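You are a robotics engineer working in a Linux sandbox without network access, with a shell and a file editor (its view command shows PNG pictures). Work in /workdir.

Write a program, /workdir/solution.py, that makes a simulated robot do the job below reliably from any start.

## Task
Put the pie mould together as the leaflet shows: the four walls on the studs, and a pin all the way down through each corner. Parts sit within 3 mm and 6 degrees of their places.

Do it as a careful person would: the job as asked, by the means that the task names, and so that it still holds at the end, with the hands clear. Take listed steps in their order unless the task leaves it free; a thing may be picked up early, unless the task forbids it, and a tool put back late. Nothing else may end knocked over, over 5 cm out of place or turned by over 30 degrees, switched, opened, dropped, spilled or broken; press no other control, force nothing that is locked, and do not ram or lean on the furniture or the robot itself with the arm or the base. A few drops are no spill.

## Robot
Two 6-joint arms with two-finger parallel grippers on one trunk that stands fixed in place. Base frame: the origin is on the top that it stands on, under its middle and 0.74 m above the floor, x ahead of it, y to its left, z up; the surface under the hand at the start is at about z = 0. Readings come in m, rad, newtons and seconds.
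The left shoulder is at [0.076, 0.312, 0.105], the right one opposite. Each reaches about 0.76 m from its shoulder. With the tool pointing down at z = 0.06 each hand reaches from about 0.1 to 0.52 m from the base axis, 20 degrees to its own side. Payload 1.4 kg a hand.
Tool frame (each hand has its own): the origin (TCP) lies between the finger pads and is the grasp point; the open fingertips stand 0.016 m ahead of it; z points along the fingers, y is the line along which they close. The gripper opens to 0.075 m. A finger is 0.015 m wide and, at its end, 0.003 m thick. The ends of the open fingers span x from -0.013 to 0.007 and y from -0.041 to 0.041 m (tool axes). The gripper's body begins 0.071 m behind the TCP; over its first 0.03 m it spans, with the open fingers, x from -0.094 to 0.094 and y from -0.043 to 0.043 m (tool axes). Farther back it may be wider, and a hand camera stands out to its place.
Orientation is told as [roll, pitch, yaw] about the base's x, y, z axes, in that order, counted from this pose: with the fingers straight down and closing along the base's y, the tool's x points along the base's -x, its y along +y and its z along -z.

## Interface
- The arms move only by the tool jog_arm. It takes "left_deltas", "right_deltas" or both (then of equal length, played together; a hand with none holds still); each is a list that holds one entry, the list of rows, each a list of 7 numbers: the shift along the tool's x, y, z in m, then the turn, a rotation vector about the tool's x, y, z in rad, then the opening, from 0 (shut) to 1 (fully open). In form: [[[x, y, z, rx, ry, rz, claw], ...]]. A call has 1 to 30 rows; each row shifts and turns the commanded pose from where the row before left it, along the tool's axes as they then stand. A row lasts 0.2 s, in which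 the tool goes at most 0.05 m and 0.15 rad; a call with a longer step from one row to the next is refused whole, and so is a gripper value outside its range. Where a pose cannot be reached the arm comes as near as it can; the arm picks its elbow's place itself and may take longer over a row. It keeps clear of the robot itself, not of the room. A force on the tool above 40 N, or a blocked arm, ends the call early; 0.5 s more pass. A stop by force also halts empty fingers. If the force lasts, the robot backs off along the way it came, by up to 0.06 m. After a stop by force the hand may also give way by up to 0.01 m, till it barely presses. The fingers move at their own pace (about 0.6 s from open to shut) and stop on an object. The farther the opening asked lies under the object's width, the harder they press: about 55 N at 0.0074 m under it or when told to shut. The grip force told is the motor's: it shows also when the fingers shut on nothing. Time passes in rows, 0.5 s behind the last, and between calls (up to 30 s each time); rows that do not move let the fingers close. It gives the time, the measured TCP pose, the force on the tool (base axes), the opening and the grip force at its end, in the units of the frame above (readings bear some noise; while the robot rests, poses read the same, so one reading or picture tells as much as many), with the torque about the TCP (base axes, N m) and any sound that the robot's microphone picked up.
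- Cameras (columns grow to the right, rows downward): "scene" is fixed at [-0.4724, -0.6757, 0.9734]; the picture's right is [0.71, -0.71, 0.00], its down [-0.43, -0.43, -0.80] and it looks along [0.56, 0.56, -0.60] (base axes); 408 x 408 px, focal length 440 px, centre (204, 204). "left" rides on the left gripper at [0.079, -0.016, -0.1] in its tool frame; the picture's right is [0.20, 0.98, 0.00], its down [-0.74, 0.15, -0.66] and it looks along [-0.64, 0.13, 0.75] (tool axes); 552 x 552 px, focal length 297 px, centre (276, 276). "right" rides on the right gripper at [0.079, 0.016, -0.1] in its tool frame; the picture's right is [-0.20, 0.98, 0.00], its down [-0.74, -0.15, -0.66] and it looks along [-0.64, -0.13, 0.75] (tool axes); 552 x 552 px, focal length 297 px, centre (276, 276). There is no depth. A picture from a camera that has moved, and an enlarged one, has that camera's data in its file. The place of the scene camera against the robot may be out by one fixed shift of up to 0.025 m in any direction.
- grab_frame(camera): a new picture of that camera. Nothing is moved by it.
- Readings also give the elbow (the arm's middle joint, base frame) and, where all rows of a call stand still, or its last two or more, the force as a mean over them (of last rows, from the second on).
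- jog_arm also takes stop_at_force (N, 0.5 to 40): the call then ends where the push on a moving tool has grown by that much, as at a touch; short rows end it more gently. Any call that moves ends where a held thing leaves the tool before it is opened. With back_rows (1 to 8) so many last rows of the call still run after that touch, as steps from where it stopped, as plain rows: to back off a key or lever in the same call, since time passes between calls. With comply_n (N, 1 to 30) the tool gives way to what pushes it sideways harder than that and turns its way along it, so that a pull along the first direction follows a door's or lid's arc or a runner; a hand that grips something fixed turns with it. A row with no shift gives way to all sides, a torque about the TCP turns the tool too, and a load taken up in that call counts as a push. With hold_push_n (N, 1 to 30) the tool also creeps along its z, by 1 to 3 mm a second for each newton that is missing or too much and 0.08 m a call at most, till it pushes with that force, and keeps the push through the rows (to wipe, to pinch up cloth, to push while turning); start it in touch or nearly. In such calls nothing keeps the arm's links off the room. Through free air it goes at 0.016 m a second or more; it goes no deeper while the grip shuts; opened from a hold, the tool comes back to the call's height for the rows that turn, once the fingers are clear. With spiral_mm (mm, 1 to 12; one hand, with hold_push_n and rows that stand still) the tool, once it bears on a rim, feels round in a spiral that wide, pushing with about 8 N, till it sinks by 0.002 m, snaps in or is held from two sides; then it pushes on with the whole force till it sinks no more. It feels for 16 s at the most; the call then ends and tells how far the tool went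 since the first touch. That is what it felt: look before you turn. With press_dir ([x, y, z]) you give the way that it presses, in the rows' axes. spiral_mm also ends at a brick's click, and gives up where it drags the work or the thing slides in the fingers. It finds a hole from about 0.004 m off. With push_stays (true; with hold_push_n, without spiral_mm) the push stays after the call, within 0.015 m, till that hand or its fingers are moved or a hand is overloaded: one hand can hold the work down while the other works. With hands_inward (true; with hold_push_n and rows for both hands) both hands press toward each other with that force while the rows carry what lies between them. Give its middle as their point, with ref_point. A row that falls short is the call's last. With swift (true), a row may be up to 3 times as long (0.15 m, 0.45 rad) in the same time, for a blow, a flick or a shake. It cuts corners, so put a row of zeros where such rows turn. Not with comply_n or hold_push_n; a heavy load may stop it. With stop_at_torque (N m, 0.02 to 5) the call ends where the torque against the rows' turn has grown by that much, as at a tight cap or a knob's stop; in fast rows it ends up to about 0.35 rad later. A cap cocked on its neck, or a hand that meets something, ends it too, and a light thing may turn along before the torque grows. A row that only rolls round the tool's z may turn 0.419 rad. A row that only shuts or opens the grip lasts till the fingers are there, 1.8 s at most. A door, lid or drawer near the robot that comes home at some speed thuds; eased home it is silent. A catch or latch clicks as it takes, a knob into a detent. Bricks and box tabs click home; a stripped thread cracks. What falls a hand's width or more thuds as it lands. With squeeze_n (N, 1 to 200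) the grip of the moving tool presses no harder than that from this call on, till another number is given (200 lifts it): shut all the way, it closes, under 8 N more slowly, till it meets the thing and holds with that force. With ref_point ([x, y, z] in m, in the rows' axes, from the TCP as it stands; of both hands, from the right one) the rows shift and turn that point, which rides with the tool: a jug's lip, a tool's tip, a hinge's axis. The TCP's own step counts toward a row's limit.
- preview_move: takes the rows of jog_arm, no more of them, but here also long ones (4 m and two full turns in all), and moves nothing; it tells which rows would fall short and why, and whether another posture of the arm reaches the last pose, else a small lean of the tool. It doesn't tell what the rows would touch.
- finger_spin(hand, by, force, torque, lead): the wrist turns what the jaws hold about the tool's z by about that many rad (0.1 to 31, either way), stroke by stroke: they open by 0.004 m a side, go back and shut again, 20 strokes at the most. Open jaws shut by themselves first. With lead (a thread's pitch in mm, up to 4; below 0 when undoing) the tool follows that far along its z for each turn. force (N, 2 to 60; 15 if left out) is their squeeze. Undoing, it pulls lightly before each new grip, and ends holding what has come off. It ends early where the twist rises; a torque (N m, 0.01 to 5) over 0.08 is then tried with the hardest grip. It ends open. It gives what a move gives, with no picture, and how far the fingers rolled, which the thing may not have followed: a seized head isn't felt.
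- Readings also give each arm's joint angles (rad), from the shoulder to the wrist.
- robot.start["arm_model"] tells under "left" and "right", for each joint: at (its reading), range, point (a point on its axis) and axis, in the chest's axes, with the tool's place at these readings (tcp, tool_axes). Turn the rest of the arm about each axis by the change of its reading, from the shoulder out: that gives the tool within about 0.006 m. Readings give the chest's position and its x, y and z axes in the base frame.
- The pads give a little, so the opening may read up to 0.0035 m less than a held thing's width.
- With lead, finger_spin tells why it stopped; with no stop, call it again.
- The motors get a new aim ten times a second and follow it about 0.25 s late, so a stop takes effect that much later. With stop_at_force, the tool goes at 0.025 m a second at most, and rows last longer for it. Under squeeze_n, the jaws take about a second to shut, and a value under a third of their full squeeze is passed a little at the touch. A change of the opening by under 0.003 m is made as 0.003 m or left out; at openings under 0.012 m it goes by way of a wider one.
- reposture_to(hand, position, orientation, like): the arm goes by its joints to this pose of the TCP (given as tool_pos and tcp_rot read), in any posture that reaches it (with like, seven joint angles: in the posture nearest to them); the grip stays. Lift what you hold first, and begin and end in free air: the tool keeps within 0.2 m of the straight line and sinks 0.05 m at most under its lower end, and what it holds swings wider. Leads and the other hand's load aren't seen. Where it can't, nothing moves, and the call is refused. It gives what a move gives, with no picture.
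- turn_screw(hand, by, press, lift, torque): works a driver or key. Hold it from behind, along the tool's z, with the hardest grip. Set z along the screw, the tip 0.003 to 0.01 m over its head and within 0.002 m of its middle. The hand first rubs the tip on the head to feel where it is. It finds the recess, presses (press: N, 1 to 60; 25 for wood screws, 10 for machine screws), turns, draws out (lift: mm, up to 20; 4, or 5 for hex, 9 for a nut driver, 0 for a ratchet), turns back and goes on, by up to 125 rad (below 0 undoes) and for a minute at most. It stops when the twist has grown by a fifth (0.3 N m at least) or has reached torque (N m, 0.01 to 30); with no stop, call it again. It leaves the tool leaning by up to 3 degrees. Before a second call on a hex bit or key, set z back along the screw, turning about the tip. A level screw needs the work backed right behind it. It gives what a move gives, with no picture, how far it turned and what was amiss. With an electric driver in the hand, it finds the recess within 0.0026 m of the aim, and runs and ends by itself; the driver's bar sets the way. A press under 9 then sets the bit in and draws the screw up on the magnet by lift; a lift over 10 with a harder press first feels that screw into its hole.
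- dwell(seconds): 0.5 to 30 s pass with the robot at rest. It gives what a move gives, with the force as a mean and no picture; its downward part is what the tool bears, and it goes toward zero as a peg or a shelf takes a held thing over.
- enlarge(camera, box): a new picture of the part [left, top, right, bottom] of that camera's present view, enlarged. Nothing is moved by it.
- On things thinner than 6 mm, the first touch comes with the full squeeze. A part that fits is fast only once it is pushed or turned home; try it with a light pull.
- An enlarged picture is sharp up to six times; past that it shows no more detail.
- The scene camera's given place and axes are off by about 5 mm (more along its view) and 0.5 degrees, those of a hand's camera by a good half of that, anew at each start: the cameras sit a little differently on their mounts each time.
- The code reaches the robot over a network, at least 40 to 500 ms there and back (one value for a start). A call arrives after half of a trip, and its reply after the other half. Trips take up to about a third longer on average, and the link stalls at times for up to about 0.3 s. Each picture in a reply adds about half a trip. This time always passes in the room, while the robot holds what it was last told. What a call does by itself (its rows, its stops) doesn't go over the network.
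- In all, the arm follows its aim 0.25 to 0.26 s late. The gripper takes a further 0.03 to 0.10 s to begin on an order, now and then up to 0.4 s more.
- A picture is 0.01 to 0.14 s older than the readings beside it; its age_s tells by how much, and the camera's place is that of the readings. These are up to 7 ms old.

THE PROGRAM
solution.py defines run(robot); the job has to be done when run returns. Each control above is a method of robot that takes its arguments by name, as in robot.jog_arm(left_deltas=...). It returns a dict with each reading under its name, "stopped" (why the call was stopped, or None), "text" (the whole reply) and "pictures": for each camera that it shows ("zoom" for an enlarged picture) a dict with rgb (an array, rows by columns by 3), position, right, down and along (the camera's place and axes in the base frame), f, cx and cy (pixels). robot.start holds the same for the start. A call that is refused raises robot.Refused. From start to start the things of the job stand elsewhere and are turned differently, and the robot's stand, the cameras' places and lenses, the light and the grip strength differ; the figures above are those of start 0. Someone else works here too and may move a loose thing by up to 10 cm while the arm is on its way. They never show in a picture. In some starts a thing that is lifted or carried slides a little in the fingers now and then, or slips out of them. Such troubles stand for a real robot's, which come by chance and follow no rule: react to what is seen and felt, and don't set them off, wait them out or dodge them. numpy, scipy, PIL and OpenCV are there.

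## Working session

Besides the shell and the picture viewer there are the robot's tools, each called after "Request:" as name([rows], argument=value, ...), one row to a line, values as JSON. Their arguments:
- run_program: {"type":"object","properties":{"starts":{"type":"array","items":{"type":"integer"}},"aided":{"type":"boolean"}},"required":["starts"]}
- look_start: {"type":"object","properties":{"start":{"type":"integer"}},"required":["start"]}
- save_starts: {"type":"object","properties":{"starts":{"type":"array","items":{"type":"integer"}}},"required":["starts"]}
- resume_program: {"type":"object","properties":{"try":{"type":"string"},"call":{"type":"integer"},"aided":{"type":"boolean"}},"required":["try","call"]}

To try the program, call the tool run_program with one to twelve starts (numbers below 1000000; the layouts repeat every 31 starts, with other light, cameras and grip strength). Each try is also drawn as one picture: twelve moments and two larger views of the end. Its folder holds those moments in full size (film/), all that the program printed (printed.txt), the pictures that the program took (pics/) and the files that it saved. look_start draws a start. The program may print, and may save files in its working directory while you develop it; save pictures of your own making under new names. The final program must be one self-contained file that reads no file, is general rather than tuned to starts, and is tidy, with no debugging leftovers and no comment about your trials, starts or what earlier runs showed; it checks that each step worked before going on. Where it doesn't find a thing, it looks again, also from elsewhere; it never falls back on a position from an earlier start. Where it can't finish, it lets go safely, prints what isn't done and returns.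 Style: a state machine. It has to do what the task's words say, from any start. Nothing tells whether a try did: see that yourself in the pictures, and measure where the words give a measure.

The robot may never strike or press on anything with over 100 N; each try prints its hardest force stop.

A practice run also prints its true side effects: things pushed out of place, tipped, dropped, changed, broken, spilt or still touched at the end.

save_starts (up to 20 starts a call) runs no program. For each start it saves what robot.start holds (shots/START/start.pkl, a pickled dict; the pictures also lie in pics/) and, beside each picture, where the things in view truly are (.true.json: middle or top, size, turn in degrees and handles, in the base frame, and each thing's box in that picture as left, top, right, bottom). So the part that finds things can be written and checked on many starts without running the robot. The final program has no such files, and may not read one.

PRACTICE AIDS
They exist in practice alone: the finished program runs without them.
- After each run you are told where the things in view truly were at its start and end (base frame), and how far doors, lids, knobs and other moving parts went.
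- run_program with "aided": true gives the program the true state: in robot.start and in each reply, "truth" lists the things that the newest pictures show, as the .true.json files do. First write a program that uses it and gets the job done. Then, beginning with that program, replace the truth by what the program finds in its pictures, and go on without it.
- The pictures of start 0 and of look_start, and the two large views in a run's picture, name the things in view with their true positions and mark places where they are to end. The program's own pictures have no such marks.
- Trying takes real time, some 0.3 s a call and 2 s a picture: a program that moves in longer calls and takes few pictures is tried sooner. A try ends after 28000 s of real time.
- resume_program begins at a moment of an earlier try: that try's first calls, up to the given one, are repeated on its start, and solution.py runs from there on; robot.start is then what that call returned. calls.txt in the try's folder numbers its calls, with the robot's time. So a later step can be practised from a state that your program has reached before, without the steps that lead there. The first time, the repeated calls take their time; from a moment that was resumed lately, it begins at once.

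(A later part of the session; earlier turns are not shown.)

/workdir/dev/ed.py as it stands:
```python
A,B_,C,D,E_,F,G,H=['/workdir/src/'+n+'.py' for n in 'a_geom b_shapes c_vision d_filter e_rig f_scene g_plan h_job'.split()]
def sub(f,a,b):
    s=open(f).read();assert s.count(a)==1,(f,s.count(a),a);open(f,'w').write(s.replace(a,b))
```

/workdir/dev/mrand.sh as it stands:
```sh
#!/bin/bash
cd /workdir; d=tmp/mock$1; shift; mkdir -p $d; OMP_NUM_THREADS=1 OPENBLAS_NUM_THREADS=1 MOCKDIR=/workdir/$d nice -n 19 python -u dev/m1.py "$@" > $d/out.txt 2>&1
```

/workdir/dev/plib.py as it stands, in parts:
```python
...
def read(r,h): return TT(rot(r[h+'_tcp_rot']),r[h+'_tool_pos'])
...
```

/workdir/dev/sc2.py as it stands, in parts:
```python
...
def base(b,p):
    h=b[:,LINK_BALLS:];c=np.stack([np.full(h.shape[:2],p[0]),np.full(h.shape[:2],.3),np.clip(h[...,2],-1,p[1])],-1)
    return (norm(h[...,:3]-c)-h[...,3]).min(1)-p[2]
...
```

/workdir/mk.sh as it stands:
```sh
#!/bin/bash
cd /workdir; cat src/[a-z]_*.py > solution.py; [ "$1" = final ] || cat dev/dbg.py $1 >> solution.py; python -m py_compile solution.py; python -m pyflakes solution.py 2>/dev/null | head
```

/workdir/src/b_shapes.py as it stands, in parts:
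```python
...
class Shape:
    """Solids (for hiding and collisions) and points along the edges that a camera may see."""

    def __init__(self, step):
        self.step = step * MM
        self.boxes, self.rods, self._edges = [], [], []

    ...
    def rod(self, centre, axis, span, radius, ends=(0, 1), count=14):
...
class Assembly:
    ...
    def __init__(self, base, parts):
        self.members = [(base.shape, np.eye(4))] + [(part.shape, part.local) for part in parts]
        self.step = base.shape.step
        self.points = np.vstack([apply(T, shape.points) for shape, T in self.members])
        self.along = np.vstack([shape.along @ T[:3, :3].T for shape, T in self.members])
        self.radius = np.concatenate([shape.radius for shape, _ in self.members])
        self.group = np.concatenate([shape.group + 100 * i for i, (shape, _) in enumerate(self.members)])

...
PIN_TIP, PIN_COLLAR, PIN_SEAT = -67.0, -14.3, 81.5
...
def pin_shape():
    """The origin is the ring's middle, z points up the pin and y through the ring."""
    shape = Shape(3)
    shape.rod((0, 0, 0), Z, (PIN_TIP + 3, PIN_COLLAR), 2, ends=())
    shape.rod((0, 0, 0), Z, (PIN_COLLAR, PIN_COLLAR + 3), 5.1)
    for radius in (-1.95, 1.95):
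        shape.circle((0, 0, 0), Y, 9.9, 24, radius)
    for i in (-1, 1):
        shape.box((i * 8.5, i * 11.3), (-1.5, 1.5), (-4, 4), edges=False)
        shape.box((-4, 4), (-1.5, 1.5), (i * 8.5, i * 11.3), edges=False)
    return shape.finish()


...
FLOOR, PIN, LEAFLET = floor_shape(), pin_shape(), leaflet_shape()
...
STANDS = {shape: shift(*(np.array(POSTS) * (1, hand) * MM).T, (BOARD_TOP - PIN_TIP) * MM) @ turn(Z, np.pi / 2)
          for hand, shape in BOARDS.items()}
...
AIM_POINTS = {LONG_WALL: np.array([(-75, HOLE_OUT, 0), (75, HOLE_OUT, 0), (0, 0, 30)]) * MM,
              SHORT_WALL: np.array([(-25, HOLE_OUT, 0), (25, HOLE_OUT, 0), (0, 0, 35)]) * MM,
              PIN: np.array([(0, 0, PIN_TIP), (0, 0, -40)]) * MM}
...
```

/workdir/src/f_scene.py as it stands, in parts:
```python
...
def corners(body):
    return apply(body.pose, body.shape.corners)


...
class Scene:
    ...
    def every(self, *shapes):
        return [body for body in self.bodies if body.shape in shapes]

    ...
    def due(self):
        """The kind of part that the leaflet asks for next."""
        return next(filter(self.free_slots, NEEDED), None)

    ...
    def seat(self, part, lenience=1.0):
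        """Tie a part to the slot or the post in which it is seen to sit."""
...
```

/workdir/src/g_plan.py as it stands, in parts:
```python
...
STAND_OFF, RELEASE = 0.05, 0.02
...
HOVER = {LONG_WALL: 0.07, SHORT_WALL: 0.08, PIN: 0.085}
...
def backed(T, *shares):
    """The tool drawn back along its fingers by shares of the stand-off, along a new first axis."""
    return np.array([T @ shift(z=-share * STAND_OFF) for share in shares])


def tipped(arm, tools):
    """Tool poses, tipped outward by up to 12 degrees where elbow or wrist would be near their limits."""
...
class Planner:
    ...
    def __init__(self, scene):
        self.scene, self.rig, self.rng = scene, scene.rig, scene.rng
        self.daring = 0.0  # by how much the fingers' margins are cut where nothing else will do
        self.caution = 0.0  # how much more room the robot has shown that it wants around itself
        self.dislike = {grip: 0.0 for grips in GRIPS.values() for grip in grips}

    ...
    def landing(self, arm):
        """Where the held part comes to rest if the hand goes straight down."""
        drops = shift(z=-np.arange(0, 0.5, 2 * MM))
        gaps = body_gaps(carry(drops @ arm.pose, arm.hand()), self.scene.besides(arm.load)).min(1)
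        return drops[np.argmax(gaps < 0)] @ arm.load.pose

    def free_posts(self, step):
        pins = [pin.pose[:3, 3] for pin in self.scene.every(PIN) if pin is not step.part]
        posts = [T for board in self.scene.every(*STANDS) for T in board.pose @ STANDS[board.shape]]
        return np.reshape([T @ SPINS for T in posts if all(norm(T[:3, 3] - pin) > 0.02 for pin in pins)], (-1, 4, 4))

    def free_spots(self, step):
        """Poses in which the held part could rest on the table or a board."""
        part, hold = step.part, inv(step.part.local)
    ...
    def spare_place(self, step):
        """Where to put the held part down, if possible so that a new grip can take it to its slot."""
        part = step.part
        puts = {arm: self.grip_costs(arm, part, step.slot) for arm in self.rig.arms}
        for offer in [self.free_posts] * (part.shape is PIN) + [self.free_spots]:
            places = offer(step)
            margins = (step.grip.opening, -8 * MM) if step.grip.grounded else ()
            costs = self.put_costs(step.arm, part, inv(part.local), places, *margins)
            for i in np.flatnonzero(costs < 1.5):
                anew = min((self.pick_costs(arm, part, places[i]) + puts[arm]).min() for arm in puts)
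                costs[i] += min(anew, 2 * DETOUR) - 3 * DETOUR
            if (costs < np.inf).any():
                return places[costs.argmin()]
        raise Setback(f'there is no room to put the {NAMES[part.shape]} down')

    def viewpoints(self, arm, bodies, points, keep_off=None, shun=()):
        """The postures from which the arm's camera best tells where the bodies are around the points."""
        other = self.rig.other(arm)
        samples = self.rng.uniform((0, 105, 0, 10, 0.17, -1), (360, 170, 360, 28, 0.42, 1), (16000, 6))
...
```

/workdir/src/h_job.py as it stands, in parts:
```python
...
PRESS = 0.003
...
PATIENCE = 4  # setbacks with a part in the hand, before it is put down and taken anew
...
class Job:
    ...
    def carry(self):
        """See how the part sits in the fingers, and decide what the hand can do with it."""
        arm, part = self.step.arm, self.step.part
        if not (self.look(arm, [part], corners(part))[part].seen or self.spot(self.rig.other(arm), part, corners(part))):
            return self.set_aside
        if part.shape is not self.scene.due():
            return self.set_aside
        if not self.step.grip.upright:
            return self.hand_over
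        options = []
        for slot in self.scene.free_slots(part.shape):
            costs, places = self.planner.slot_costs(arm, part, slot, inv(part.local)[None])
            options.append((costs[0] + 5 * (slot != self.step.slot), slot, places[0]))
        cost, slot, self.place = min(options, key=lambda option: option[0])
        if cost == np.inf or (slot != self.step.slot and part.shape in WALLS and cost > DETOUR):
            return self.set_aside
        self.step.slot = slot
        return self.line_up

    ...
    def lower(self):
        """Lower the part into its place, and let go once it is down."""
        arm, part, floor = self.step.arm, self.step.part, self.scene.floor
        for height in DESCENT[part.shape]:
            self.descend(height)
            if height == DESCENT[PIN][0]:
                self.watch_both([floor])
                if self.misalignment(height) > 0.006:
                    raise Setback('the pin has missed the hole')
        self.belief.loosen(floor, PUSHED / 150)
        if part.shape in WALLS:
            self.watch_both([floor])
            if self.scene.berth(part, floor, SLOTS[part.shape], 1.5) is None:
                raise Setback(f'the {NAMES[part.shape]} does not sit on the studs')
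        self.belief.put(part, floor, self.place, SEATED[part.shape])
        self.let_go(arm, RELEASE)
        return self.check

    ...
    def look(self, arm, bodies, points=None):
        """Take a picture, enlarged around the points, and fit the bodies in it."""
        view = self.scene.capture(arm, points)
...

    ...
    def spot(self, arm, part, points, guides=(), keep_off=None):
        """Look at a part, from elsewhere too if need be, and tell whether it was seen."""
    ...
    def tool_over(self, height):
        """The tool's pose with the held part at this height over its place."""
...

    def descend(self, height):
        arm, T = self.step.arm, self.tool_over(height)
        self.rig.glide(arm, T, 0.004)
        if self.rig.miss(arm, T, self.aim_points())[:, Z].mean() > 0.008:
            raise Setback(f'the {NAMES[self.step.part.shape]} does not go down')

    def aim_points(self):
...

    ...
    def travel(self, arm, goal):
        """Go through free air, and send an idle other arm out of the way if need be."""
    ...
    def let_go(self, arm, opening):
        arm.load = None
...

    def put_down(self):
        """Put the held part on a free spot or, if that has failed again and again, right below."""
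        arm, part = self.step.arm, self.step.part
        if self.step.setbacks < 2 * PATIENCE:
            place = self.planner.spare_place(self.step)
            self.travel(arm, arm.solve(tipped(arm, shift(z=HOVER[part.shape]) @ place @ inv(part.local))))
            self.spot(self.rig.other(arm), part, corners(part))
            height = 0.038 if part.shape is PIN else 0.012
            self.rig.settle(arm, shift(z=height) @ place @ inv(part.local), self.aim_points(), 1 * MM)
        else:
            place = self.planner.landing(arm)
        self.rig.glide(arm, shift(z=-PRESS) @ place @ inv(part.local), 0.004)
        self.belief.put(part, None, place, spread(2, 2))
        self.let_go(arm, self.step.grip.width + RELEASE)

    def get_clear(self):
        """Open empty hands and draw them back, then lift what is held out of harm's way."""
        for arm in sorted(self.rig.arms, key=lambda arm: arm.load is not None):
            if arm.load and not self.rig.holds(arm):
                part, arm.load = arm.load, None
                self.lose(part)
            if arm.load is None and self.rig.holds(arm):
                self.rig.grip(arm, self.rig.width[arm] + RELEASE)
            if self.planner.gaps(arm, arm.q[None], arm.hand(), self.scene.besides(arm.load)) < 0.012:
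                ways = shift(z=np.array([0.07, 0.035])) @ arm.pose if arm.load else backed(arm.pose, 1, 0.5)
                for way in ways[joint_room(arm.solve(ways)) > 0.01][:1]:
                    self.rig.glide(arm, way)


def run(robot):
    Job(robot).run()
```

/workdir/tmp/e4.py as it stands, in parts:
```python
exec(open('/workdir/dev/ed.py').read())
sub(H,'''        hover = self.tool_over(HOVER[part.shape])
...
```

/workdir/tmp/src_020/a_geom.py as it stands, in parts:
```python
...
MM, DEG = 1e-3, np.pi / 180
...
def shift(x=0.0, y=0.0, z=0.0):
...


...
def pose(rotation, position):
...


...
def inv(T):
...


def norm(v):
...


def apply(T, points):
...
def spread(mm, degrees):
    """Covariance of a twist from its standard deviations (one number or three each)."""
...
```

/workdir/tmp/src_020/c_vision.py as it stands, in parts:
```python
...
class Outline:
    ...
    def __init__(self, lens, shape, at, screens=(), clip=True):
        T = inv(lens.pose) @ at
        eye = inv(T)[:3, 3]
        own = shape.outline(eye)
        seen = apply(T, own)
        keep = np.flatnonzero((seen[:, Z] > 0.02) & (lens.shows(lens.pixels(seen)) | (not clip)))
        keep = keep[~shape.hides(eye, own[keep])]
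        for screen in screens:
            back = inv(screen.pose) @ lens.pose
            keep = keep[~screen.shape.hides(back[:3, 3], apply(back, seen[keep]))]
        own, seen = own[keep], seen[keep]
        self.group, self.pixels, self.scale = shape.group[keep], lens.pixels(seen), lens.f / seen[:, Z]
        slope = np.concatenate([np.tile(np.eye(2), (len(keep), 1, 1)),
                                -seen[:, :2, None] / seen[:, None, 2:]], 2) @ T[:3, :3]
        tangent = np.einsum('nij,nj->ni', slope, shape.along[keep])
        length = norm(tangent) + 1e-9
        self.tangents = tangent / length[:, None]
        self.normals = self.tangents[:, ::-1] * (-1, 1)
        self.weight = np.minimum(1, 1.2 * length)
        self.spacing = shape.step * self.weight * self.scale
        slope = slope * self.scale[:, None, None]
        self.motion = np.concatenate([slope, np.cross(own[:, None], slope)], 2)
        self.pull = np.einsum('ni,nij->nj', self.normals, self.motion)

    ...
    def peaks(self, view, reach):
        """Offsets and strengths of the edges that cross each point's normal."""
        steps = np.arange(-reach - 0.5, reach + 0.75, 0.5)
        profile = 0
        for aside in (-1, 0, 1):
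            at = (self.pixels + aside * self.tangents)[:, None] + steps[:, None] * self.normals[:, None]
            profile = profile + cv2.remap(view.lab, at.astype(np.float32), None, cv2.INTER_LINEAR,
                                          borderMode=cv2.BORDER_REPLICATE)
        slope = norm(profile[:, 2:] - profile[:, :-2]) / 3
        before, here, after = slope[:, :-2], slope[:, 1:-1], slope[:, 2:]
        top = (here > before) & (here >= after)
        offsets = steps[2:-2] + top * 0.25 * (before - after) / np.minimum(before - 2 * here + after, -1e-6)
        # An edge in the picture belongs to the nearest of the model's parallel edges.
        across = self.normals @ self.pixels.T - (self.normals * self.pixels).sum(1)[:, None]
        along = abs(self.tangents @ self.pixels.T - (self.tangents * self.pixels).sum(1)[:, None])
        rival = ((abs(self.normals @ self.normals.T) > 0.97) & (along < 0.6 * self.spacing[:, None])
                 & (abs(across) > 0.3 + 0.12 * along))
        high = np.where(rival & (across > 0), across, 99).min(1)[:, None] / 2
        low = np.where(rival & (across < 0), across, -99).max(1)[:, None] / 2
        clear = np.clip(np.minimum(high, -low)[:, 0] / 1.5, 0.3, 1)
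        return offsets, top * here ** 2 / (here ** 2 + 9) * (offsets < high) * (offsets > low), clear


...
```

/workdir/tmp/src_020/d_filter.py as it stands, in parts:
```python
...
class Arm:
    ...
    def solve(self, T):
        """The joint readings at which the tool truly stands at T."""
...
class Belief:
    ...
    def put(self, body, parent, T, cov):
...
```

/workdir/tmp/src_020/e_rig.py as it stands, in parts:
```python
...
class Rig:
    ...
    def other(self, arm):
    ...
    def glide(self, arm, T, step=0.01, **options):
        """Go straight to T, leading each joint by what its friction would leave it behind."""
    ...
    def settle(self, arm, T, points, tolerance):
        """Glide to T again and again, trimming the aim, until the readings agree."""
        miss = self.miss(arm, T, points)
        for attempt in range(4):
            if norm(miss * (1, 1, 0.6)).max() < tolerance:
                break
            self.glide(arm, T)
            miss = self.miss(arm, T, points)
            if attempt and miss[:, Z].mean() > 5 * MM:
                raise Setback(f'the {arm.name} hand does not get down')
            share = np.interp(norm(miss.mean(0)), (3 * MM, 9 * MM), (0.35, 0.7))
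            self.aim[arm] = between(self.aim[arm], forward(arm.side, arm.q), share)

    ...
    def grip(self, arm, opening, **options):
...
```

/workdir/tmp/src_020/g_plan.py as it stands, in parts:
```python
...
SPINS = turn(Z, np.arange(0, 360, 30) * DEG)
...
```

```bash
cd /workdir; grep -n -B13 -A3 "PRINT Setback" runs/022_start83/log.txt | cut -c1-150; grep -n -B22 -A1 "PRINT Setback" runs/022_start78/log.txt | cut -c1-150
```

```text
44- 103.6    glide r miss [-0.4 -0.5  0. ] 0.1deg F [-1. -2. -3.]
45- 104.9    glide r miss [-0.4 -0.5  0.2] 0.1deg F [-1. -1. -3.]
46- 104.9    v20 l x2.4 floor0 q0.49 n199 d[0.0 0.2 -0.1 -0.1 0.0 -0.0] 
47- 104.9    v20 l x2.4 long4 q0.65 n278 d[-0.2 0.6 -0.3 -0.2 0.3 0.0] hold[-0.5 1.0 0.4 -0.0 0.4 -0.3]
48- 104.9    v21 r x1.0 floor0 q0.82 n132 d[0.2 -0.6 0.1 -0.2 0.2 0.1] 
49- 104.9    v21 r x1.0 long4 q0.71 n151 d[0.1 0.1 0.2 0.1 -0.2 0.0] hold[-0.5 1.1 0.2 -0.0 0.1 -0.3]
50- 108.1    glide r miss [-0.3 -0.1  0.2] 0.2deg F [-1. -2. -3.]
51- 108.1    v22 l x2.4 floor0 q0.48 n199 d[0.0 0.1 -0.1 -0.1 -0.0 -0.1] 
52- 108.1    v22 l x2.4 long4 q0.64 n278 d[0.0 0.4 0.0 -0.1 0.2 0.0] hold[-0.6 1.1 0.3 -0.0 0.2 -0.3]
53- 108.1    v23 r x1.0 floor0 q0.82 n132 d[0.0 -0.1 0.0 -0.2 0.1 0.1] 
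54- 108.1    v23 r x1.0 long4 q0.71 n151 d[-0.1 0.0 0.1 0.1 -0.2 -0.0] hold[-0.5 1.1 0.1 -0.0 0.1 -0.3]
55- 108.1 LOWER
56- 112.0    glide r miss [ 1.3  1.6 14.2] 1.4deg F [2. 1. 2.]
57: 112.0 PRINT Setback in lower: the long wall does not go down.
58- 112.0 RECOVER
59- 114.0    glide r miss [-0.1 -0.1  2.3] 0.2deg F [-1. -3. -4.]
60- 114.0    v24 r x1.0 long4 q0.67 n152 d[-0.0 1.0 -0.1 -0.0 -0.1 0.2] hold[-0.4 0.7 0.4 -0.2 -0.1 -0.2]
--
73- 126.7    route l 1 [ 0.04 -0.42  2.23  0.74  0.63  0.65]
74- 130.1    v26 l x2.8 floor0 q0.43 n182 d[0.4 0.9 0.6 0.3 -0.0 -0.1] 
75- 130.1    v26 l x2.8 long4 q0.61 n285 d[-1.3 0.5 -0.6 -0.3 0.3 0.3] hold[-0.2 0.8 0.1 -0.1 0.2 -0.2]
76- 130.1    v27 r x1.0 floor0 q0.83 n133 d[-0.3 0.3 -0.1 -0.1 0.1 0.0] 
77- 130.1    v27 r x1.0 long4 q0.70 n151 d[0.1 0.1 0.1 -0.0 -0.1 -0.0] hold[-0.3 0.8 0.0 -0.1 0.0 -0.2]
78- 133.2    glide r miss [0.4 0.2 0.6] 0.3deg F [-1. -2. -3.]
79- 133.2    v28 l x2.8 floor0 q0.44 n183 d[0.0 -0.2 -0.1 -0.2 0.1 -0.2] 
80- 133.2    v28 l x2.8 long4 q0.63 n289 d[-0.3 0.3 -0.1 -0.1 0.1 0.1] hold[-0.2 0.9 0.0 -0.1 0.2 -0.3]
81- 133.2    v29 r x1.0 floor0 q0.82 n133 d[-0.1 -0.2 0.2 -0.1 0.0 0.0] 
82- 133.2    v29 r x1.0 long4 q0.69 n151 d[0.1 0.0 0.1 -0.0 -0.1 -0.0] hold[-0.4 0.9 -0.0 -0.1 0.0 -0.3]
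83- 136.2    glide r miss [ 0.9  0.  -0.6] 0.1deg F [ 2.  3. -0.]
84- 137.4    glide r miss [-0.4 -1.7 -1.7] 0.4deg F [-5. -6. -4.]
85- 138.6    glide r miss [1.2 0.4 6.9] 0.6deg F [ 2.  2. -1.]
86: 138.6 PRINT Setback in line_up: the right hand does not get down.
87- 138.6 RECOVER
88- 138.6    v30 r x1.0 long4 q0.68 n154 d[1.0 0.9 -1.1 -0.0 -0.5 0.3] hold[-0.2 0.7 1.2 -0.2 -0.5 -0.2]
89- 138.6 LINE_UP long4 right slot 1 cost 1.1 grip[-8.0 0.4 53.5 0.0 150.0 0.0] 0.034
--
539- 665.5    grip r 0 -> 0.0033 51.7
540- 670.2    glide r miss [-0.4 -0.3  1. ] 0.3deg F [-3.  3. -2.]
541- 672.2    glide r miss [ 0.4 -0.3  0.2] 0.3deg F [ 1. -0.  2.]
542- 672.2    v126 r x1.4 pin9 q0.60 n49 d[-1.7 -0.0 1.2 0.1 0.6 0.0] hold[-0.1 -0.1 -1.4 -0.0 0.4 0.0]
543- 672.2 LINE_UP pin9 right slot 1 cost 1.8 grip[-7.8 0.0 6.5 0.0 135.0 0.0] 0.026
544- 672.2    route r 1 [0.7  0.66 0.89 0.98 0.51 0.62]
545- 677.9    v127 r x1.0 floor0 q0.62 n150 d[0.2 -0.7 0.9 -0.3 0.0 0.2] 
546- 677.9    v127 r x1.0 short6 q0.75 n96 d[-0.0 0.1 -0.2 -0.1 -0.0 -0.1] 
547- 677.9    v127 r x1.0 long7 q0.70 n10 UNSEEN d[0.0 0.2 0.0 -0.1 0.0 -0.2] 
548- 677.9    v127 r x1.0 pin9 q0.74 n48 d[-0.8 0.2 0.1 -0.1 0.6 0.0] hold[0.1 0.0 -1.7 0.0 0.8 -0.1]
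549- 680.0    glide r miss [-2.5 -1.3 -6.5] 0.9deg F [0. 1. 0.]
550- 681.2    glide r miss [-1.6 -1.  -3.5] 0.5deg F [-0. -1. -1.]
551- 682.5    glide r miss [0.3 0.7 5. ] 0.7deg F [ 0. -2.  1.]
552: 682.5 PRINT Setback in line_up: the right hand does not get down.
553- 682.5 RECOVER
554- 682.5    v128 r x1.4 pin9 q0.65 n48 d[-1.7 0.3 0.3 -0.1 1.4 0.0] hold[0.5 0.2 -2.5 0.0 1.8 -0.1]
555- 682.5 LINE_UP pin9 right slot 1 cost 1.8 grip[-7.8 0.0 6.5 0.0 135.0 0.0] 0.026
274- 391.8    glide l miss [-0.1 -0.4 -2. ] 0.3deg F [ 0.  1. -0.]
275- 393.1    glide l miss [ 0.3  0.3 -0.9] 0.3deg F [ 1. -1. -1.]
276- 393.1    route r 1 [ 1.14 -0.37  1.97  0.79  0.    0.54]
277- 398.4    v80 r x3.5 floor0 q0.70 n213 d[0.7 -1.5 0.7 -0.2 -0.4 0.0] 
278- 398.4    v80 r x3.5 short4 q0.68 n125 d[0.0 0.3 0.0 0.4 0.1 0.1] 
279- 398.4    v80 r x3.5 long6 q0.68 n36 d[-0.2 -0.2 -0.6 0.4 -0.0 0.0] 
280- 398.4    v80 r x3.5 pin11 q0.55 n38 d[-2.1 -0.9 1.3 -0.3 2.2 0.0] hold[-1.0 -1.1 -1.2 1.3 -1.0 -0.3]
281- 398.4    v81 l x1.8 floor0 q0.52 n731 d[1.3 -0.9 -0.0 -0.1 -0.2 0.3] 
282- 398.4    v81 l x1.8 short4 q0.63 n259 d[-0.2 0.1 0.2 -0.2 0.1 -0.1] 
283- 398.4    v81 l x1.8 long6 q0.71 n121 d[-0.0 0.3 0.0 -0.4 0.1 0.1] 
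284- 398.4    v81 l x1.8 pin11 q0.26 n36 UNSEEN d[0.3 -0.0 0.2 -0.1 0.0 0.0] hold[-0.6 -1.2 -1.9 1.3 -0.9 -0.3]
285- 403.3    glide l miss [ 0.3 -0.  -0.8] 0.3deg F [ 0. -1.  1.]
286- 403.3    v82 r x3.5 floor0 q0.69 n208 d[-0.3 -0.1 0.3 -0.1 -0.2 0.2] 
287- 403.3    v82 r x3.5 short4 q0.69 n116 d[0.0 0.1 0.1 0.3 0.0 0.0] 
288- 403.3    v82 r x3.5 long6 q0.68 n36 d[-0.1 -0.1 -0.4 0.3 -0.0 -0.0] 
289- 403.3    v82 r x3.5 pin11 q0.67 n33 d[0.6 -0.0 2.6 -0.0 0.4 0.0] hold[-1.9 -1.2 -4.3 1.3 -0.4 -0.3]
290- 403.3    v83 l x1.8 floor0 q0.54 n755 d[0.0 -0.2 -0.2 0.0 0.0 0.2] 
291- 403.3    v83 l x1.8 short4 q0.63 n262 d[-0.2 -0.0 -0.0 -0.2 0.0 -0.0] 
292- 403.3    v83 l x1.8 long6 q0.72 n127 d[0.1 0.2 0.1 -0.2 0.1 0.1] 
293- 403.3    v83 l x1.8 pin11 q0.37 n29 UNSEEN d[0.3 -0.4 0.1 -0.1 -0.0 -0.0] hold[-1.8 -1.2 -4.3 1.3 -0.3 -0.3]
294- 403.3 LOWER
295- 408.9    glide l miss [ 1.8  1.8 16.7] 2.4deg F [-2.  1. 10.]
296: 408.9 PRINT Setback in lower: the pin does not go down.
297- 408.9 RECOVER
```

```bash
cd /workdir; cat > tmp/e5.py <<'EOF'
exec(open('/workdir/dev/ed.py').read())
sub(B_,'''    def __init__(self, step):
        self.step = step * MM
''','''    def __init__(self, step, contrast=3.0):
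        self.step, self.contrast = step * MM, contrast  # an edge with this contrast counts half
''')
sub(B_,'''        self.step = base.shape.step
''','''        self.step, self.contrast = base.shape.step, base.shape.contrast
''')
sub(B_,'''    shape = Shape(3)
    shape.rod((0, 0, 0), Z, (PIN_TIP''','''    shape = Shape(3, contrast=1.6)  # the shaft mirrors what is around it
    shape.rod((0, 0, 0), Z, (PIN_TIP''')
sub(C,'''        self.spacing = shape.step * self.weight * self.scale
''','''        self.spacing, self.contrast = shape.step * self.weight * self.scale, shape.contrast
''')
sub(C,'''        return offsets, top * here ** 2 / (here ** 2 + 9) * (offsets < high) * (offsets > low), clear
''','''        strength = here ** 2 / (here ** 2 + self.contrast ** 2)
        return offsets, top * strength * (offsets < high) * (offsets > low), clear
''')
sub(E_,'''            self.glide(arm, T)
            miss = self.miss(arm, T, points)
            if attempt and miss[:, Z].mean() > 5 * MM:
''','''            self.glide(arm, T)
            before, miss = miss, self.miss(arm, T, points)
            if attempt and min(before[:, Z].mean(), miss[:, Z].mean()) > 5 * MM:
''')
sub(H,'''        if not (self.look(arm, [part], corners(part))[part].seen or self.spot(self.rig.other(arm), part, corners(part))):
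            return self.set_aside
        if part.shape is not self.scene.due():
            return self.set_aside
''','''        seen = self.look(arm, [part], corners(part))[part].seen
        seen = seen or self.spot(self.rig.other(arm), part, corners(part))
        if part.shape is not self.scene.due() or not (seen or part.shape is PIN):
            return self.set_aside
''')
sub(H,'''            self.descend(height)
''','''            self.descend(self.tool_over(height))
''')
sub(H,'''    def descend(self, height):
        arm, T = self.step.arm, self.tool_over(height)
        self.rig.glide(arm, T, 0.004)
        if self.rig.miss(arm, T, self.aim_points())[:, Z].mean() > 0.008:
''','''    def descend(self, T):
        self.rig.glide(self.step.arm, T, 0.004)
        if self.rig.miss(self.step.arm, T, self.aim_points())[:, Z].mean() > 0.008:
''')
sub(H,'''        if self.step.setbacks < 2 * PATIENCE:
            place = self.planner.spare_place(self.step)
            self.travel(arm, arm.solve(tipped(arm, shift(z=HOVER[part.shape]) @ place @ inv(part.local))))
            self.spot(self.rig.other(arm), part, corners(part))
            height = 0.038 if part.shape is PIN else 0.012
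            self.rig.settle(arm, shift(z=height) @ place @ inv(part.local), self.aim_points(), 1 * MM)
        else:
            place = self.planner.landing(arm)
        self.rig.glide(arm, shift(z=-PRESS) @ place @ inv(part.local), 0.004)
        self.belief.put(part, None, place, spread(2, 2))
        self.let_go(arm, self.step.grip.width + RELEASE)
''','''        if self.step.setbacks < 2 * PATIENCE:
            place = self.lower_aside(arm, part)
        else:
            place = self.planner.landing(arm)
            self.rig.glide(arm, shift(z=-PRESS) @ place @ inv(part.local), 0.004)
        self.belief.put(part, None, place, spread(2, 2))
        self.scene.seat(part)
        self.let_go(arm, self.step.grip.width + RELEASE)

    def lower_aside(self, arm, part):
        """Lower the held part onto a free spot or into a free post, and tell its pose there."""
        holder, place = self.planner.spare_place(self.step)
        guides = [holder] if holder else []

        def over(height):
            return shift(z=height) @ (holder.pose if holder else np.eye(4)) @ place @ inv(part.local)

        self.travel(arm, arm.solve(tipped(arm, over(HOVER[part.shape]))))
        self.rig.settle(arm, over(0.042), self.aim_points(), 2 * MM)
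        lane = arm.solve(backed(over(0), 0, 1))
        self.spot(self.rig.other(arm), part, apply(part.pose, AIM_POINTS[part.shape]), guides, lane)
        self.look(arm, guides + [part])
        self.rig.settle(arm, over(0.038 if holder else 0.012), self.aim_points(), 1 * MM)
        for height in (0.018, -PRESS) if holder else (-PRESS,):
            self.descend(over(height))
        return over(0) @ part.local
''')
sub(G,'''    def free_posts(self, step):
        pins = [pin.pose[:3, 3] for pin in self.scene.every(PIN) if pin is not step.part]
        posts = [T for board in self.scene.every(*STANDS) for T in board.pose @ STANDS[board.shape]]
        return np.reshape([T @ SPINS for T in posts if all(norm(T[:3, 3] - pin) > 0.02 for pin in pins)], (-1, 4, 4))
''','''    def free_posts(self, step):
        """Poses in which the held pin could stand in a post."""
        pins = [pin.pose[:3, 3] for pin in self.scene.every(PIN) if pin is not step.part]
        posts = [T for board in self.scene.every(*STANDS) for T in board.pose @ STANDS[board.shape]]
        posts = [T for T in posts if all(norm(T[:3, 3] - pin) > 0.02 for pin in pins)]
        return np.reshape([T @ SPINS for T in posts], (-1, 4, 4))
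''')
sub(G,'''            if (costs < np.inf).any():
                return places[costs.argmin()]
''','''            if (costs < np.inf).any():
                place = places[costs.argmin()]
                if offer != self.free_posts:
                    return None, place
                board = min(self.scene.every(*STANDS), key=lambda board: norm((board.pose - place)[:2, 3]))
                return board, inv(board.pose) @ place
''')
EOF
python tmp/e5.py; grep -n "def spare_place" -A22 src/g_plan.py; cat dev/f7.py; cat dev/s1.py
```

```text
373:    def spare_place(self, step):
374-        """Where to put the held part down, if possible so that a new grip can take it to its slot."""
375-        part = step.part
376-        puts = {arm: self.grip_costs(arm, part, step.slot) for arm in self.rig.arms}
377-        for offer in [self.free_posts] * (part.shape is PIN) + [self.free_spots]:
378-            places = offer(step)
379-            margins = (step.grip.opening, -8 * MM) if step.grip.grounded else ()
380-            costs = self.put_costs(step.arm, part, inv(part.local), places, *margins)
381-            for i in np.flatnonzero(costs < 1.5):
382-                anew = min((self.pick_costs(arm, part, places[i]) + puts[arm]).min() for arm in puts)
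383-                costs[i] += min(anew, 2 * DETOUR) - 3 * DETOUR
384-            if (costs < np.inf).any():
385-                place = places[costs.argmin()]
386-                if offer != self.free_posts:
387-                    return None, place
388-                board = min(self.scene.every(*STANDS), key=lambda board: norm((board.pose - place)[:2, 3]))
389-                return board, inv(board.pose) @ place
390-        raise Setback(f'there is no room to put the {NAMES[part.shape]} down')
391-
392-    def viewpoints(self, arm, bodies, points, keep_off=None, shun=()):
393-        """The postures from which the arm's camera best tells where the bodies are around the points."""
394-        other = self.rig.other(arm)
395-        samples = self.rng.uniform((0, 105, 0, 10, 0.17, -1), (360, 170, 360, 28, 0.42, 1), (16000, 6))
import sys;A=sys.argv[1:];sys.argv=sys.argv[:1]
exec(open('/workdir/dev/s1.py').read())
_ad=Scene._admit
def ad(sc,views,guesses,doubt,cov,*a):
    if guesses and guesses[0][0] in WALLS:
        print('admit',len(guesses))
        for sh,T in guesses:
            f=fit_shape(views,sh,T,doubt,sc.bodies,sc.rng);c=apply(f.pose,sh.corners).mean(0)
            near=[t for t in TR if 'wall' in t['name'] and ('long' in t['name'])==(sh is LONG_WALL) and norm(c-t['centre'])<.025]
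            if near or evidence(f)>1:print('  ',NAMES[sh],c.round(3),'yaw %.0f roll %.0f pitch %.0f'%(heading(f.pose)/DEG,np.arctan2(f.pose[2,1],f.pose[2,2])/DEG,np.arcsin(f.pose[2,0])/DEG),'q%.2f n%d ev%.1f'%(f.quality,f.count,evidence(f)),[(t['yaw'],t['tilt']) for t in near])
    _ad(sc,views,guesses,doubt,cov,*a)
Scene._admit=ad
for r in A:
    sc,V,TR=survey_of(r);t0=time.time();sc.discover(V);print(r,report(sc,TR),time.time()-t0)
    for b in sc.every(*WALLS):print(NAMES[b.shape],corners(b).mean(0).round(3),'yaw %.0f tilt %.0f pitch %.0f'%(heading(b.pose)/DEG,np.arctan2(b.pose[2,1],b.pose[2,2])/DEG,np.arcsin(b.pose[2,0])/DEG))
    print([(t['name'],t['centre'],t['yaw'],t['tilt']) for t in TR if 'wall' in t['name']])
exec(open('/workdir/dev/lib.py').read())
# replay the first survey of runs: python dev/s1.py 011.3 009.2
def survey_of(r):
    n,s=r.split('.');s=int(s)
    if n=='009':
        R=Replay(f'/workdir/runs/009_start{s}/rec.pkl');tr=truths(R.log);sc=Scene(R);V=[]
        while R.i<len(R.log):
            if R.log[R.i][0]=='jog_arm':sc.rig._take_in(R.jog_arm());continue
            V.append(sc.capture(sc.rig.arms[R.log[R.i][1]['camera']=='right']))
        return sc,V,tr
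    D=loadrun(f'{n}_start{s}');R=Fake(0,0);R.start=pickle.load(open('/workdir/shots/1/start.pkl','rb'));sc=Scene(R);V=[]
    for d in D[:14]:
        sc.rig.restore(d['state']);arm=sc.rig.arms[d['arm']=='right']
        v=View(dict(rgb=cv2.imdecode(d['png'],1),f=d['f'],cx=d['c'][0],cy=d['c'][1]),arm,d['state']);sc.mask_robot(v,arm);V.append(v)
    return sc,V,truths([(0,0,d) for d in D[:14]])
def report(sc,tr):
    out=[]
    for t in tr:
        if 'wall' in t['name'] or 'pin' in t['name']:
            sh=PIN if 'pin' in t['name'] else LONG_WALL if 'long' in t['name'] else SHORT_WALL
            e=min([norm(corners(b).mean(0)-t['centre']) for b in sc.every(sh)]+[9])
            if e>.012:out.append('MISS %s %s tilt %s'%(t['name'],t['centre'],t.get('tilt')))
    return out,[NAMES[m] for m in sc.missing()]
if __name__=='__main__':
  for r in sys.argv[1:]:
    t0=time.time();sc,V,tr=survey_of(r);sc.discover(V);print(r,*report(sc,tr),'%.0fs'%(time.time()-t0),flush=True)
```

```bash
cd /workdir; cat > tmp/e6.py <<'EOF'
exec(open('/workdir/dev/ed.py').read())
sub(G,'''                place = places[costs.argmin()]
                if offer != self.free_posts:
                    return None, place
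                board = min(self.scene.every(*STANDS), key=lambda board: norm((board.pose - place)[:2, 3]))
                return board, inv(board.pose) @ place
''','''                return places[costs.argmin()]
''')
s=open(H).read();a=s.index('    def lower_aside');b=s.index('    def get_clear')
open(H,'w').write(s[:a]+'''    def lower_aside(self, arm, part):
        """Lower the held part onto a free spot or into a free post, and tell its pose there."""
        place = self.planner.spare_place(self.step)
        guide = min(self.scene.every(FLOOR, *STANDS), key=lambda body: norm((body.pose - place)[:2, 3]))
        place = inv(guide.pose) @ place

        def over(height):
            return shift(z=height) @ guide.pose @ place @ inv(part.local)

        self.travel(arm, arm.solve(tipped(arm, over(HOVER[part.shape]))))
        self.rig.settle(arm, over(0.045), self.aim_points(), 3 * MM)
        self.spot(self.rig.other(arm), part, corners(part), [guide], arm.solve(backed(over(0), 0, 1)))
        self.look(arm, [guide, part])
        self.rig.settle(arm, over(0.038), self.aim_points(), 1 * MM)
        for height in (0.018, -PRESS):
            self.descend(over(height))
        return over(0) @ part.local

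'''+s[b:])
EOF
python tmp/e6.py; ./mk.sh; (dev/mrand.sh A 1 19 26 &); OMP_NUM_THREADS=1 python dev/s1.py 021.63 021.81 020.49 020.58 018.44 022.88 022.83 017.59; cat tmp/mockA/out.txt
```

```text
021.63 [] [] 55s
021.81 [] [] 56s
020.49 [] [] 39s
020.58 ['MISS long mould wall [0.423, -0.246, 0.043] tilt 0', 'MISS mould pin [0.288, -0.367, 0.051] tilt 2', 'MISS mould pin [0.243, -0.413, 0.051] tilt 2'] [] 37s
018.44 [] [] 35s
022.88 [] [] 35s
022.83 [] [] 45s
017.59 [] [] 41s
The pie mould is put together.
1 sim 371 cpu 37 pics 91
The pie mould is put together.
19 sim 416 cpu 47 pics 96
The pie mould is put together.
26 sim 380 cpu 35 pics 91
```

Request:
run_program(starts=[79,82,84,86,87,91,92])

```text
start 79: the program ran to its end; ended at 609 s after 313 calls; force stops 0; side effects: none; picture: runs/023_start79/film.png
truly, at the start (base frame, m): mould floor middle [0.338, 0.178, 0.009], turned -173.0 degrees; long mould wall middle [0.218, 0.641, 0.031], turned 7.0 degrees; short mould wall middle [0.38, 0.439, 0.043], turned -95.0 degrees; mould pin middle [0.262, 0.516, 0.051], turned -92.0 degrees; mould pin middle [0.225, 0.567, 0.051], turned -92.0 degrees; long mould wall middle [0.175, -0.076, 0.043], turned 14.0 degrees; short mould wall middle [0.441, -0.122, 0.043], turned 7.0 degrees; dark mould parts board middle [0.32, -0.134, 0.021], turned -85.0 degrees; pale mould parts board middle [0.301, 0.478, 0.021], turned -92.0 degrees; mould leaflet middle [0.596, 0.522, 0.133], turned -94.0 degrees
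truly, at the end (base frame, m): mould floor middle [0.338, 0.178, 0.009], turned -173.0 degrees; long mould wall middle [0.343, 0.133, 0.037], turned 7.0 degrees; short mould wall middle [0.437, 0.189, 0.037], turned 97.0 degrees; mould pin middle [0.246, 0.123, 0.053], turned -173.0 degrees; mould pin middle [0.235, 0.208, 0.053], turned -174.0 degrees; long mould wall middle [0.332, 0.221, 0.037], turned -173.0 degrees; short mould wall middle [0.239, 0.165, 0.037], turned -83.0 degrees; mould pin middle [0.431, 0.231, 0.053], turned 7.0 degrees; mould pin middle [0.441, 0.146, 0.053], turned 7.0 degrees; pale mould parts board middle [0.301, 0.478, 0.021], turned -92.0 degrees; dark mould parts board middle [0.32, -0.134, 0.021], turned -86.0 degrees; mould leaflet middle [0.596, 0.522, 0.133], turned -94.0 degrees
The pie mould is put together.

start 82: the program ran to its end; ended at 569 s after 298 calls; force stops 0; side effects: none; picture: runs/023_start82/film.png
truly, at the start (base frame, m): mould floor middle [0.387, -0.081, 0.009], turned 179.0 degrees; long mould wall middle [0.368, 0.347, 0.043], turned 84.0 degrees; short mould wall middle [0.353, 0.152, 0.043], turned 156.0 degrees; mould pin middle [0.272, 0.315, 0.051], turned -96.0 degrees; mould pin middle [0.238, 0.369, 0.051], turned -96.0 degrees; long mould wall middle [0.368, -0.404, 0.043], turned -14.0 degrees; short mould wall middle [0.331, -0.262, 0.043], turned -112.0 degrees; dark mould parts board middle [0.322, -0.3, 0.021], turned -90.0 degrees; pale mould parts board middle [0.309, 0.276, 0.021], turned -96.0 degrees; mould leaflet middle [0.609, 0.307, 0.133], turned -95.0 degrees
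truly, at the end (base frame, m): mould floor middle [0.387, -0.081, 0.009], turned 179.0 degrees; long mould wall middle [0.387, -0.036, 0.037], turned 179.0 degrees; short mould wall middle [0.486, -0.082, 0.037], turned 90.0 degrees; mould pin middle [0.289, -0.037, 0.053], turned 179.0 degrees; mould pin middle [0.485, -0.039, 0.053], turned 180.0 degrees; long mould wall middle [0.386, -0.125, 0.037], turned -1.0 degrees; short mould wall middle [0.287, -0.08, 0.037], turned -91.0 degrees; mould pin middle [0.287, -0.123, 0.053], turned 0.0 degrees; mould pin middle [0.485, -0.124, 0.053], turned 0.0 degrees; dark mould parts board middle [0.322, -0.3, 0.021], turned -90.0 degrees; pale mould parts board middle [0.309, 0.276, 0.021], turned -96.0 degrees
The pie mould is put together.

start 84: the program ran to its end; ended at 718 s after 315 calls; force stops 0; side effects: none; picture: runs/023_start84/film.png
truly, at the start (base frame, m): mould floor middle [0.405, 0.13, 0.009], turned -164.0 degrees; long mould wall middle [0.39, 0.522, 0.043], turned 119.0 degrees; short mould wall middle [0.205, 0.374, 0.043], turned -112.0 degrees; long mould wall middle [0.463, -0.09, 0.042], turned 141.0 degrees; short mould wall middle [0.176, -0.157, 0.043], turned -160.0 degrees; dark mould parts board middle [0.307, -0.128, 0.021], turned -88.0 degrees; pale mould parts board middle [0.298, 0.465, 0.021], turned -84.0 degrees; mould leaflet middle [0.637, 0.463, 0.133], turned -94.0 degrees
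truly, at the end (base frame, m): mould floor middle [0.405, 0.13, 0.009], turned -164.0 degrees; long mould wall middle [0.416, 0.086, 0.037], turned 16.0 degrees; short mould wall middle [0.501, 0.156, 0.037], turned 105.0 degrees; mould pin middle [0.322, 0.061, 0.053], turned -164.0 degrees; mould pin middle [0.299, 0.144, 0.053], turned -165.0 degrees; long mould wall middle [0.394, 0.172, 0.037], turned -164.0 degrees; short mould wall middle [0.309, 0.103, 0.037], turned -74.0 degrees; mould pin middle [0.489, 0.197, 0.053], turned 16.0 degrees; mould pin middle [0.51, 0.114, 0.053], turned 16.0 degrees; pale mould parts board middle [0.298, 0.465, 0.021], turned -84.0 degrees; dark mould parts board middle [0.307, -0.127, 0.021], turned -89.0 degrees
Setback in lower: the short wall does not go down.
The pie mould is put together.

start 86: the program ran to its end; ended at 635 s after 328 calls; force stops 0; side effects: none; picture: runs/023_start86/film.png
truly, at the start (base frame, m): mould floor middle [0.238, 0.063, 0.009], turned 109.0 degrees; long mould wall middle [0.356, 0.367, 0.043], turned -92.0 degrees; short mould wall middle [0.308, 0.33, 0.043], turned -87.0 degrees; mould pin middle [0.266, 0.406, 0.051], turned -92.0 degrees; mould pin middle [0.228, 0.457, 0.051], turned -92.0 degrees; long mould wall middle [0.351, -0.311, 0.043], turned 86.0 degrees; short mould wall middle [0.187, -0.216, 0.043], turned 156.0 degrees; dark mould parts board middle [0.312, -0.244, 0.021], turned -88.0 degrees; pale mould parts board middle [0.305, 0.368, 0.021], turned -92.0 degrees; mould leaflet middle [0.607, 0.353, 0.133], turned -99.0 degrees
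truly, at the end (base frame, m): mould floor middle [0.238, 0.063, 0.009], turned 109.0 degrees; long mould wall middle [0.28, 0.078, 0.037], turned 109.0 degrees; short mould wall middle [0.27, -0.031, 0.037], turned 19.0 degrees; mould pin middle [0.31, -0.016, 0.053], turned 110.0 degrees; mould pin middle [0.246, 0.17, 0.053], turned 109.0 degrees; long mould wall middle [0.195, 0.048, 0.037], turned -71.0 degrees; short mould wall middle [0.204, 0.156, 0.037], turned -161.0 degrees; mould pin middle [0.229, -0.045, 0.053], turned -71.0 degrees; mould pin middle [0.164, 0.141, 0.053], turned 109.0 degrees; pale mould parts board middle [0.305, 0.368, 0.021], turned -92.0 degrees; dark mould parts board middle [0.312, -0.244, 0.021], turned -88.0 degrees
The pie mould is put together.

start 87: the program ran to its end; ended at 729 s after 372 calls; force stops 0; side effects: none; picture: runs/023_start87/film.png
truly, at the start (base frame, m): mould floor middle [0.393, 0.095, 0.009], turned 88.0 degrees; long mould wall middle [0.347, 0.378, 0.043], turned -88.0 degrees; short mould wall middle [0.279, 0.235, 0.019], turned -172.0 degrees; long mould wall middle [0.454, -0.269, 0.043], turned 98.0 degrees; short mould wall middle [0.289, -0.139, 0.043], turned 86.0 degrees; mould pin middle [0.399, -0.278, 0.051], turned -78.0 degrees; mould pin middle [0.371, -0.335, 0.051], turned -78.0 degrees; dark mould parts board middle [0.431, -0.236, 0.021], turned -78.0 degrees; pale mould parts board middle [0.296, 0.376, 0.021], turned -88.0 degrees; mould leaflet middle [0.594, 0.34, 0.133], turned -90.0 degrees; press leaflet middle [0.135, -0.319, -0.179], turned 180.0 degrees
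truly, at the end (base frame, m): mould floor middle [0.393, 0.095, 0.009], turned 88.0 degrees; long mould wall middle [0.438, 0.093, 0.037], turned 88.0 degrees; short mould wall middle [0.397, 0.195, 0.037], turned 177.0 degrees; mould pin middle [0.354, 0.196, 0.053], turned 88.0 degrees; mould pin middle [0.44, 0.191, 0.053], turned -152.0 degrees; long mould wall middle [0.349, 0.098, 0.037], turned -92.0 degrees; short mould wall middle [0.389, -0.005, 0.037], turned -3.0 degrees; mould pin middle [0.347, -0.001, 0.053], turned 88.0 degrees; mould pin middle [0.432, -0.006, 0.053], turned 87.0 degrees; pale mould parts board middle [0.296, 0.376, 0.021], turned -88.0 degrees; dark mould parts board middle [0.431, -0.236, 0.021], turned -78.0 degrees; mould leaflet middle [0.594, 0.34, 0.133], turned -90.0 degrees; press leaflet middle [0.135, -0.319, -0.179], turned 180.0 degrees
truly, parts that move: blue gift box right front ear turns from 90 (shut) to 0 (open) degrees: -0 at the start, -0 to -0 on the way, -0 at the end
Setback in fetch: the short wall is not where it was.
The pie mould is put together.

start 91: the program ran to its end; ended at 671 s after 304 calls; force stops 0; side effects: none; picture: runs/023_start91/film.png
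truly, at the start (base frame, m): mould floor middle [0.336, -0.01, 0.009], turned 29.0 degrees; long mould wall middle [0.361, 0.275, 0.043], turned -90.0 degrees; short mould wall middle [0.31, 0.232, 0.043], turned -67.0 degrees; mould pin middle [0.27, 0.311, 0.051], turned -90.0 degrees; mould pin middle [0.23, 0.361, 0.051], turned -90.0 degrees; long mould wall middle [0.374, -0.364, 0.043], turned 102.0 degrees; mould pin middle [0.297, -0.393, 0.051], turned -77.0 degrees; pale mould parts board middle [0.31, 0.275, 0.021], turned -90.0 degrees; dark mould parts board middle [0.329, -0.351, 0.021], turned -77.0 degrees; mould leaflet middle [0.637, 0.279, 0.133], turned -80.0 degrees
truly, at the end (base frame, m): mould floor middle [0.336, -0.01, 0.009], turned 29.0 degrees; long mould wall middle [0.359, -0.049, 0.037], turned 29.0 degrees; short mould wall middle [0.25, -0.059, 0.037], turned -61.0 degrees; mould pin middle [0.23, -0.02, 0.053], turned 119.0 degrees; mould pin middle [0.402, 0.076, 0.053], turned -151.0 degrees; long mould wall middle [0.314, 0.029, 0.037], turned -151.0 degrees; short mould wall middle [0.425, 0.039, 0.037], turned 119.0 degrees; mould pin middle [0.445, 0.001, 0.053], turned 29.0 degrees; mould pin middle [0.272, -0.095, 0.053], turned 30.0 degrees; dark mould parts board middle [0.328, -0.352, 0.021], turned -76.0 degrees; pale mould parts board middle [0.31, 0.275, 0.021], turned -90.0 degrees
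The pie mould is put together.

start 92: the program ran to its end; ended at 287 s after 147 calls; force stops 0; side effects: mould side1 is still touched; picture: runs/023_start92/film.png
truly, at the start (base frame, m): mould floor middle [0.209, -0.063, 0.009], turned -21.0 degrees; long mould wall middle [0.372, 0.27, 0.043], turned -94.0 degrees; short mould wall middle [0.445, 0.232, 0.043], turned 91.0 degrees; mould pin middle [0.285, 0.313, 0.051], turned -94.0 degrees; mould pin middle [0.248, 0.366, 0.051], turned -94.0 degrees; long mould wall middle [0.488, -0.182, 0.004], turned 122.0 degrees; short mould wall middle [0.426, -0.406, 0.043], turned 95.0 degrees; pale mould parts board middle [0.322, 0.274, 0.021], turned -94.0 degrees; dark mould parts board middle [0.295, -0.339, 0.021], turned -91.0 degrees; mould leaflet middle [0.65, 0.281, 0.133], turned -81.0 degrees
truly, at the end (base frame, m): mould floor middle [0.209, -0.063, 0.009], turned -21.0 degrees; long mould wall middle [0.225, -0.021, 0.037], turned 159.0 degrees; short mould wall middle [0.445, 0.232, 0.043], turned 91.0 degrees; mould pin middle [0.285, 0.313, 0.051], turned -94.0 degrees; mould pin middle [0.248, 0.366, 0.051], turned -94.0 degrees; long mould wall middle [0.193, -0.105, 0.055], turned -21.0 degrees; short mould wall middle [0.426, -0.406, 0.043], turned 95.0 degrees; dark mould parts board middle [0.295, -0.339, 0.021], turned -91.0 degrees; pale mould parts board middle [0.322, 0.274, 0.021], turned -94.0 degrees; press leaflet middle [0.135, -0.419, -0.179], turned 180.0 degrees
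Setback in line_up: right hand out of reach, approached as far as the arm can.
Setback in recover: left hand out of reach, approached as far as the arm can.
Setback in recover: left hand out of reach, approached as far as the arm can.
Setback in recover: left hand out of reach, approached as far as the arm can.
Setback in recover: left hand out of reach, approached as far as the arm can.
Setback in recover: left hand out of reach, approached as far as the arm can.
Setback in recover: left hand out of reach, approached as far as the arm can.
Setback in recover: left hand out of reach, approached as far as the arm can.
Setback in recover: left hand out of reach, approached as far as the arm can.
Setback in recover: left hand out of reach, approached as far as the arm can.
Setback in recover: left hand out of reach, approached as far as the arm can.
Setback in recover: left hand out of reach, approached as far as the arm can.
Setback in recover: left hand out of reach, approached as far as the arm can.
Setback in recover: left hand out of reach, approached as far as the arm can.
Setback in recover: left hand out of reach, approached as far as the arm can.
Setback in recover: left hand out of reach, approached as far as the arm can.
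Setback in recover: left hand out of reach, approached as far as the arm can.
Setback in recover: left hand out of reach, approached as far as the arm can.
Setback in recover: left hand out of reach, approached as far as the arm can.
Setback in recover: left hand out of reach, approached as far as the arm can.
Setback in recover: left hand out of reach, approached as far as the arm can.
Setback in recover: left hand out of reach, approached as far as the arm can.
Setback in recover: left hand out of reach, approached as far as the arm can.
Setback in recover: left hand out of reach, approached as far as the arm can.
Setback in recover: left hand out of reach, approached as far as the arm can.
Setback in give_up: left hand out of reach, approached as far as the arm can.
Setback in give_up: left hand out of reach, approached as far as the arm can.
Setback in give_up: left hand out of reach, approached as far as the arm can.
Setback in give_up: left hand out of reach, approached as far as the arm can.
Not in place: 1 of 2 long walls, 2 of 2 short walls, 4 of 4 pins
```

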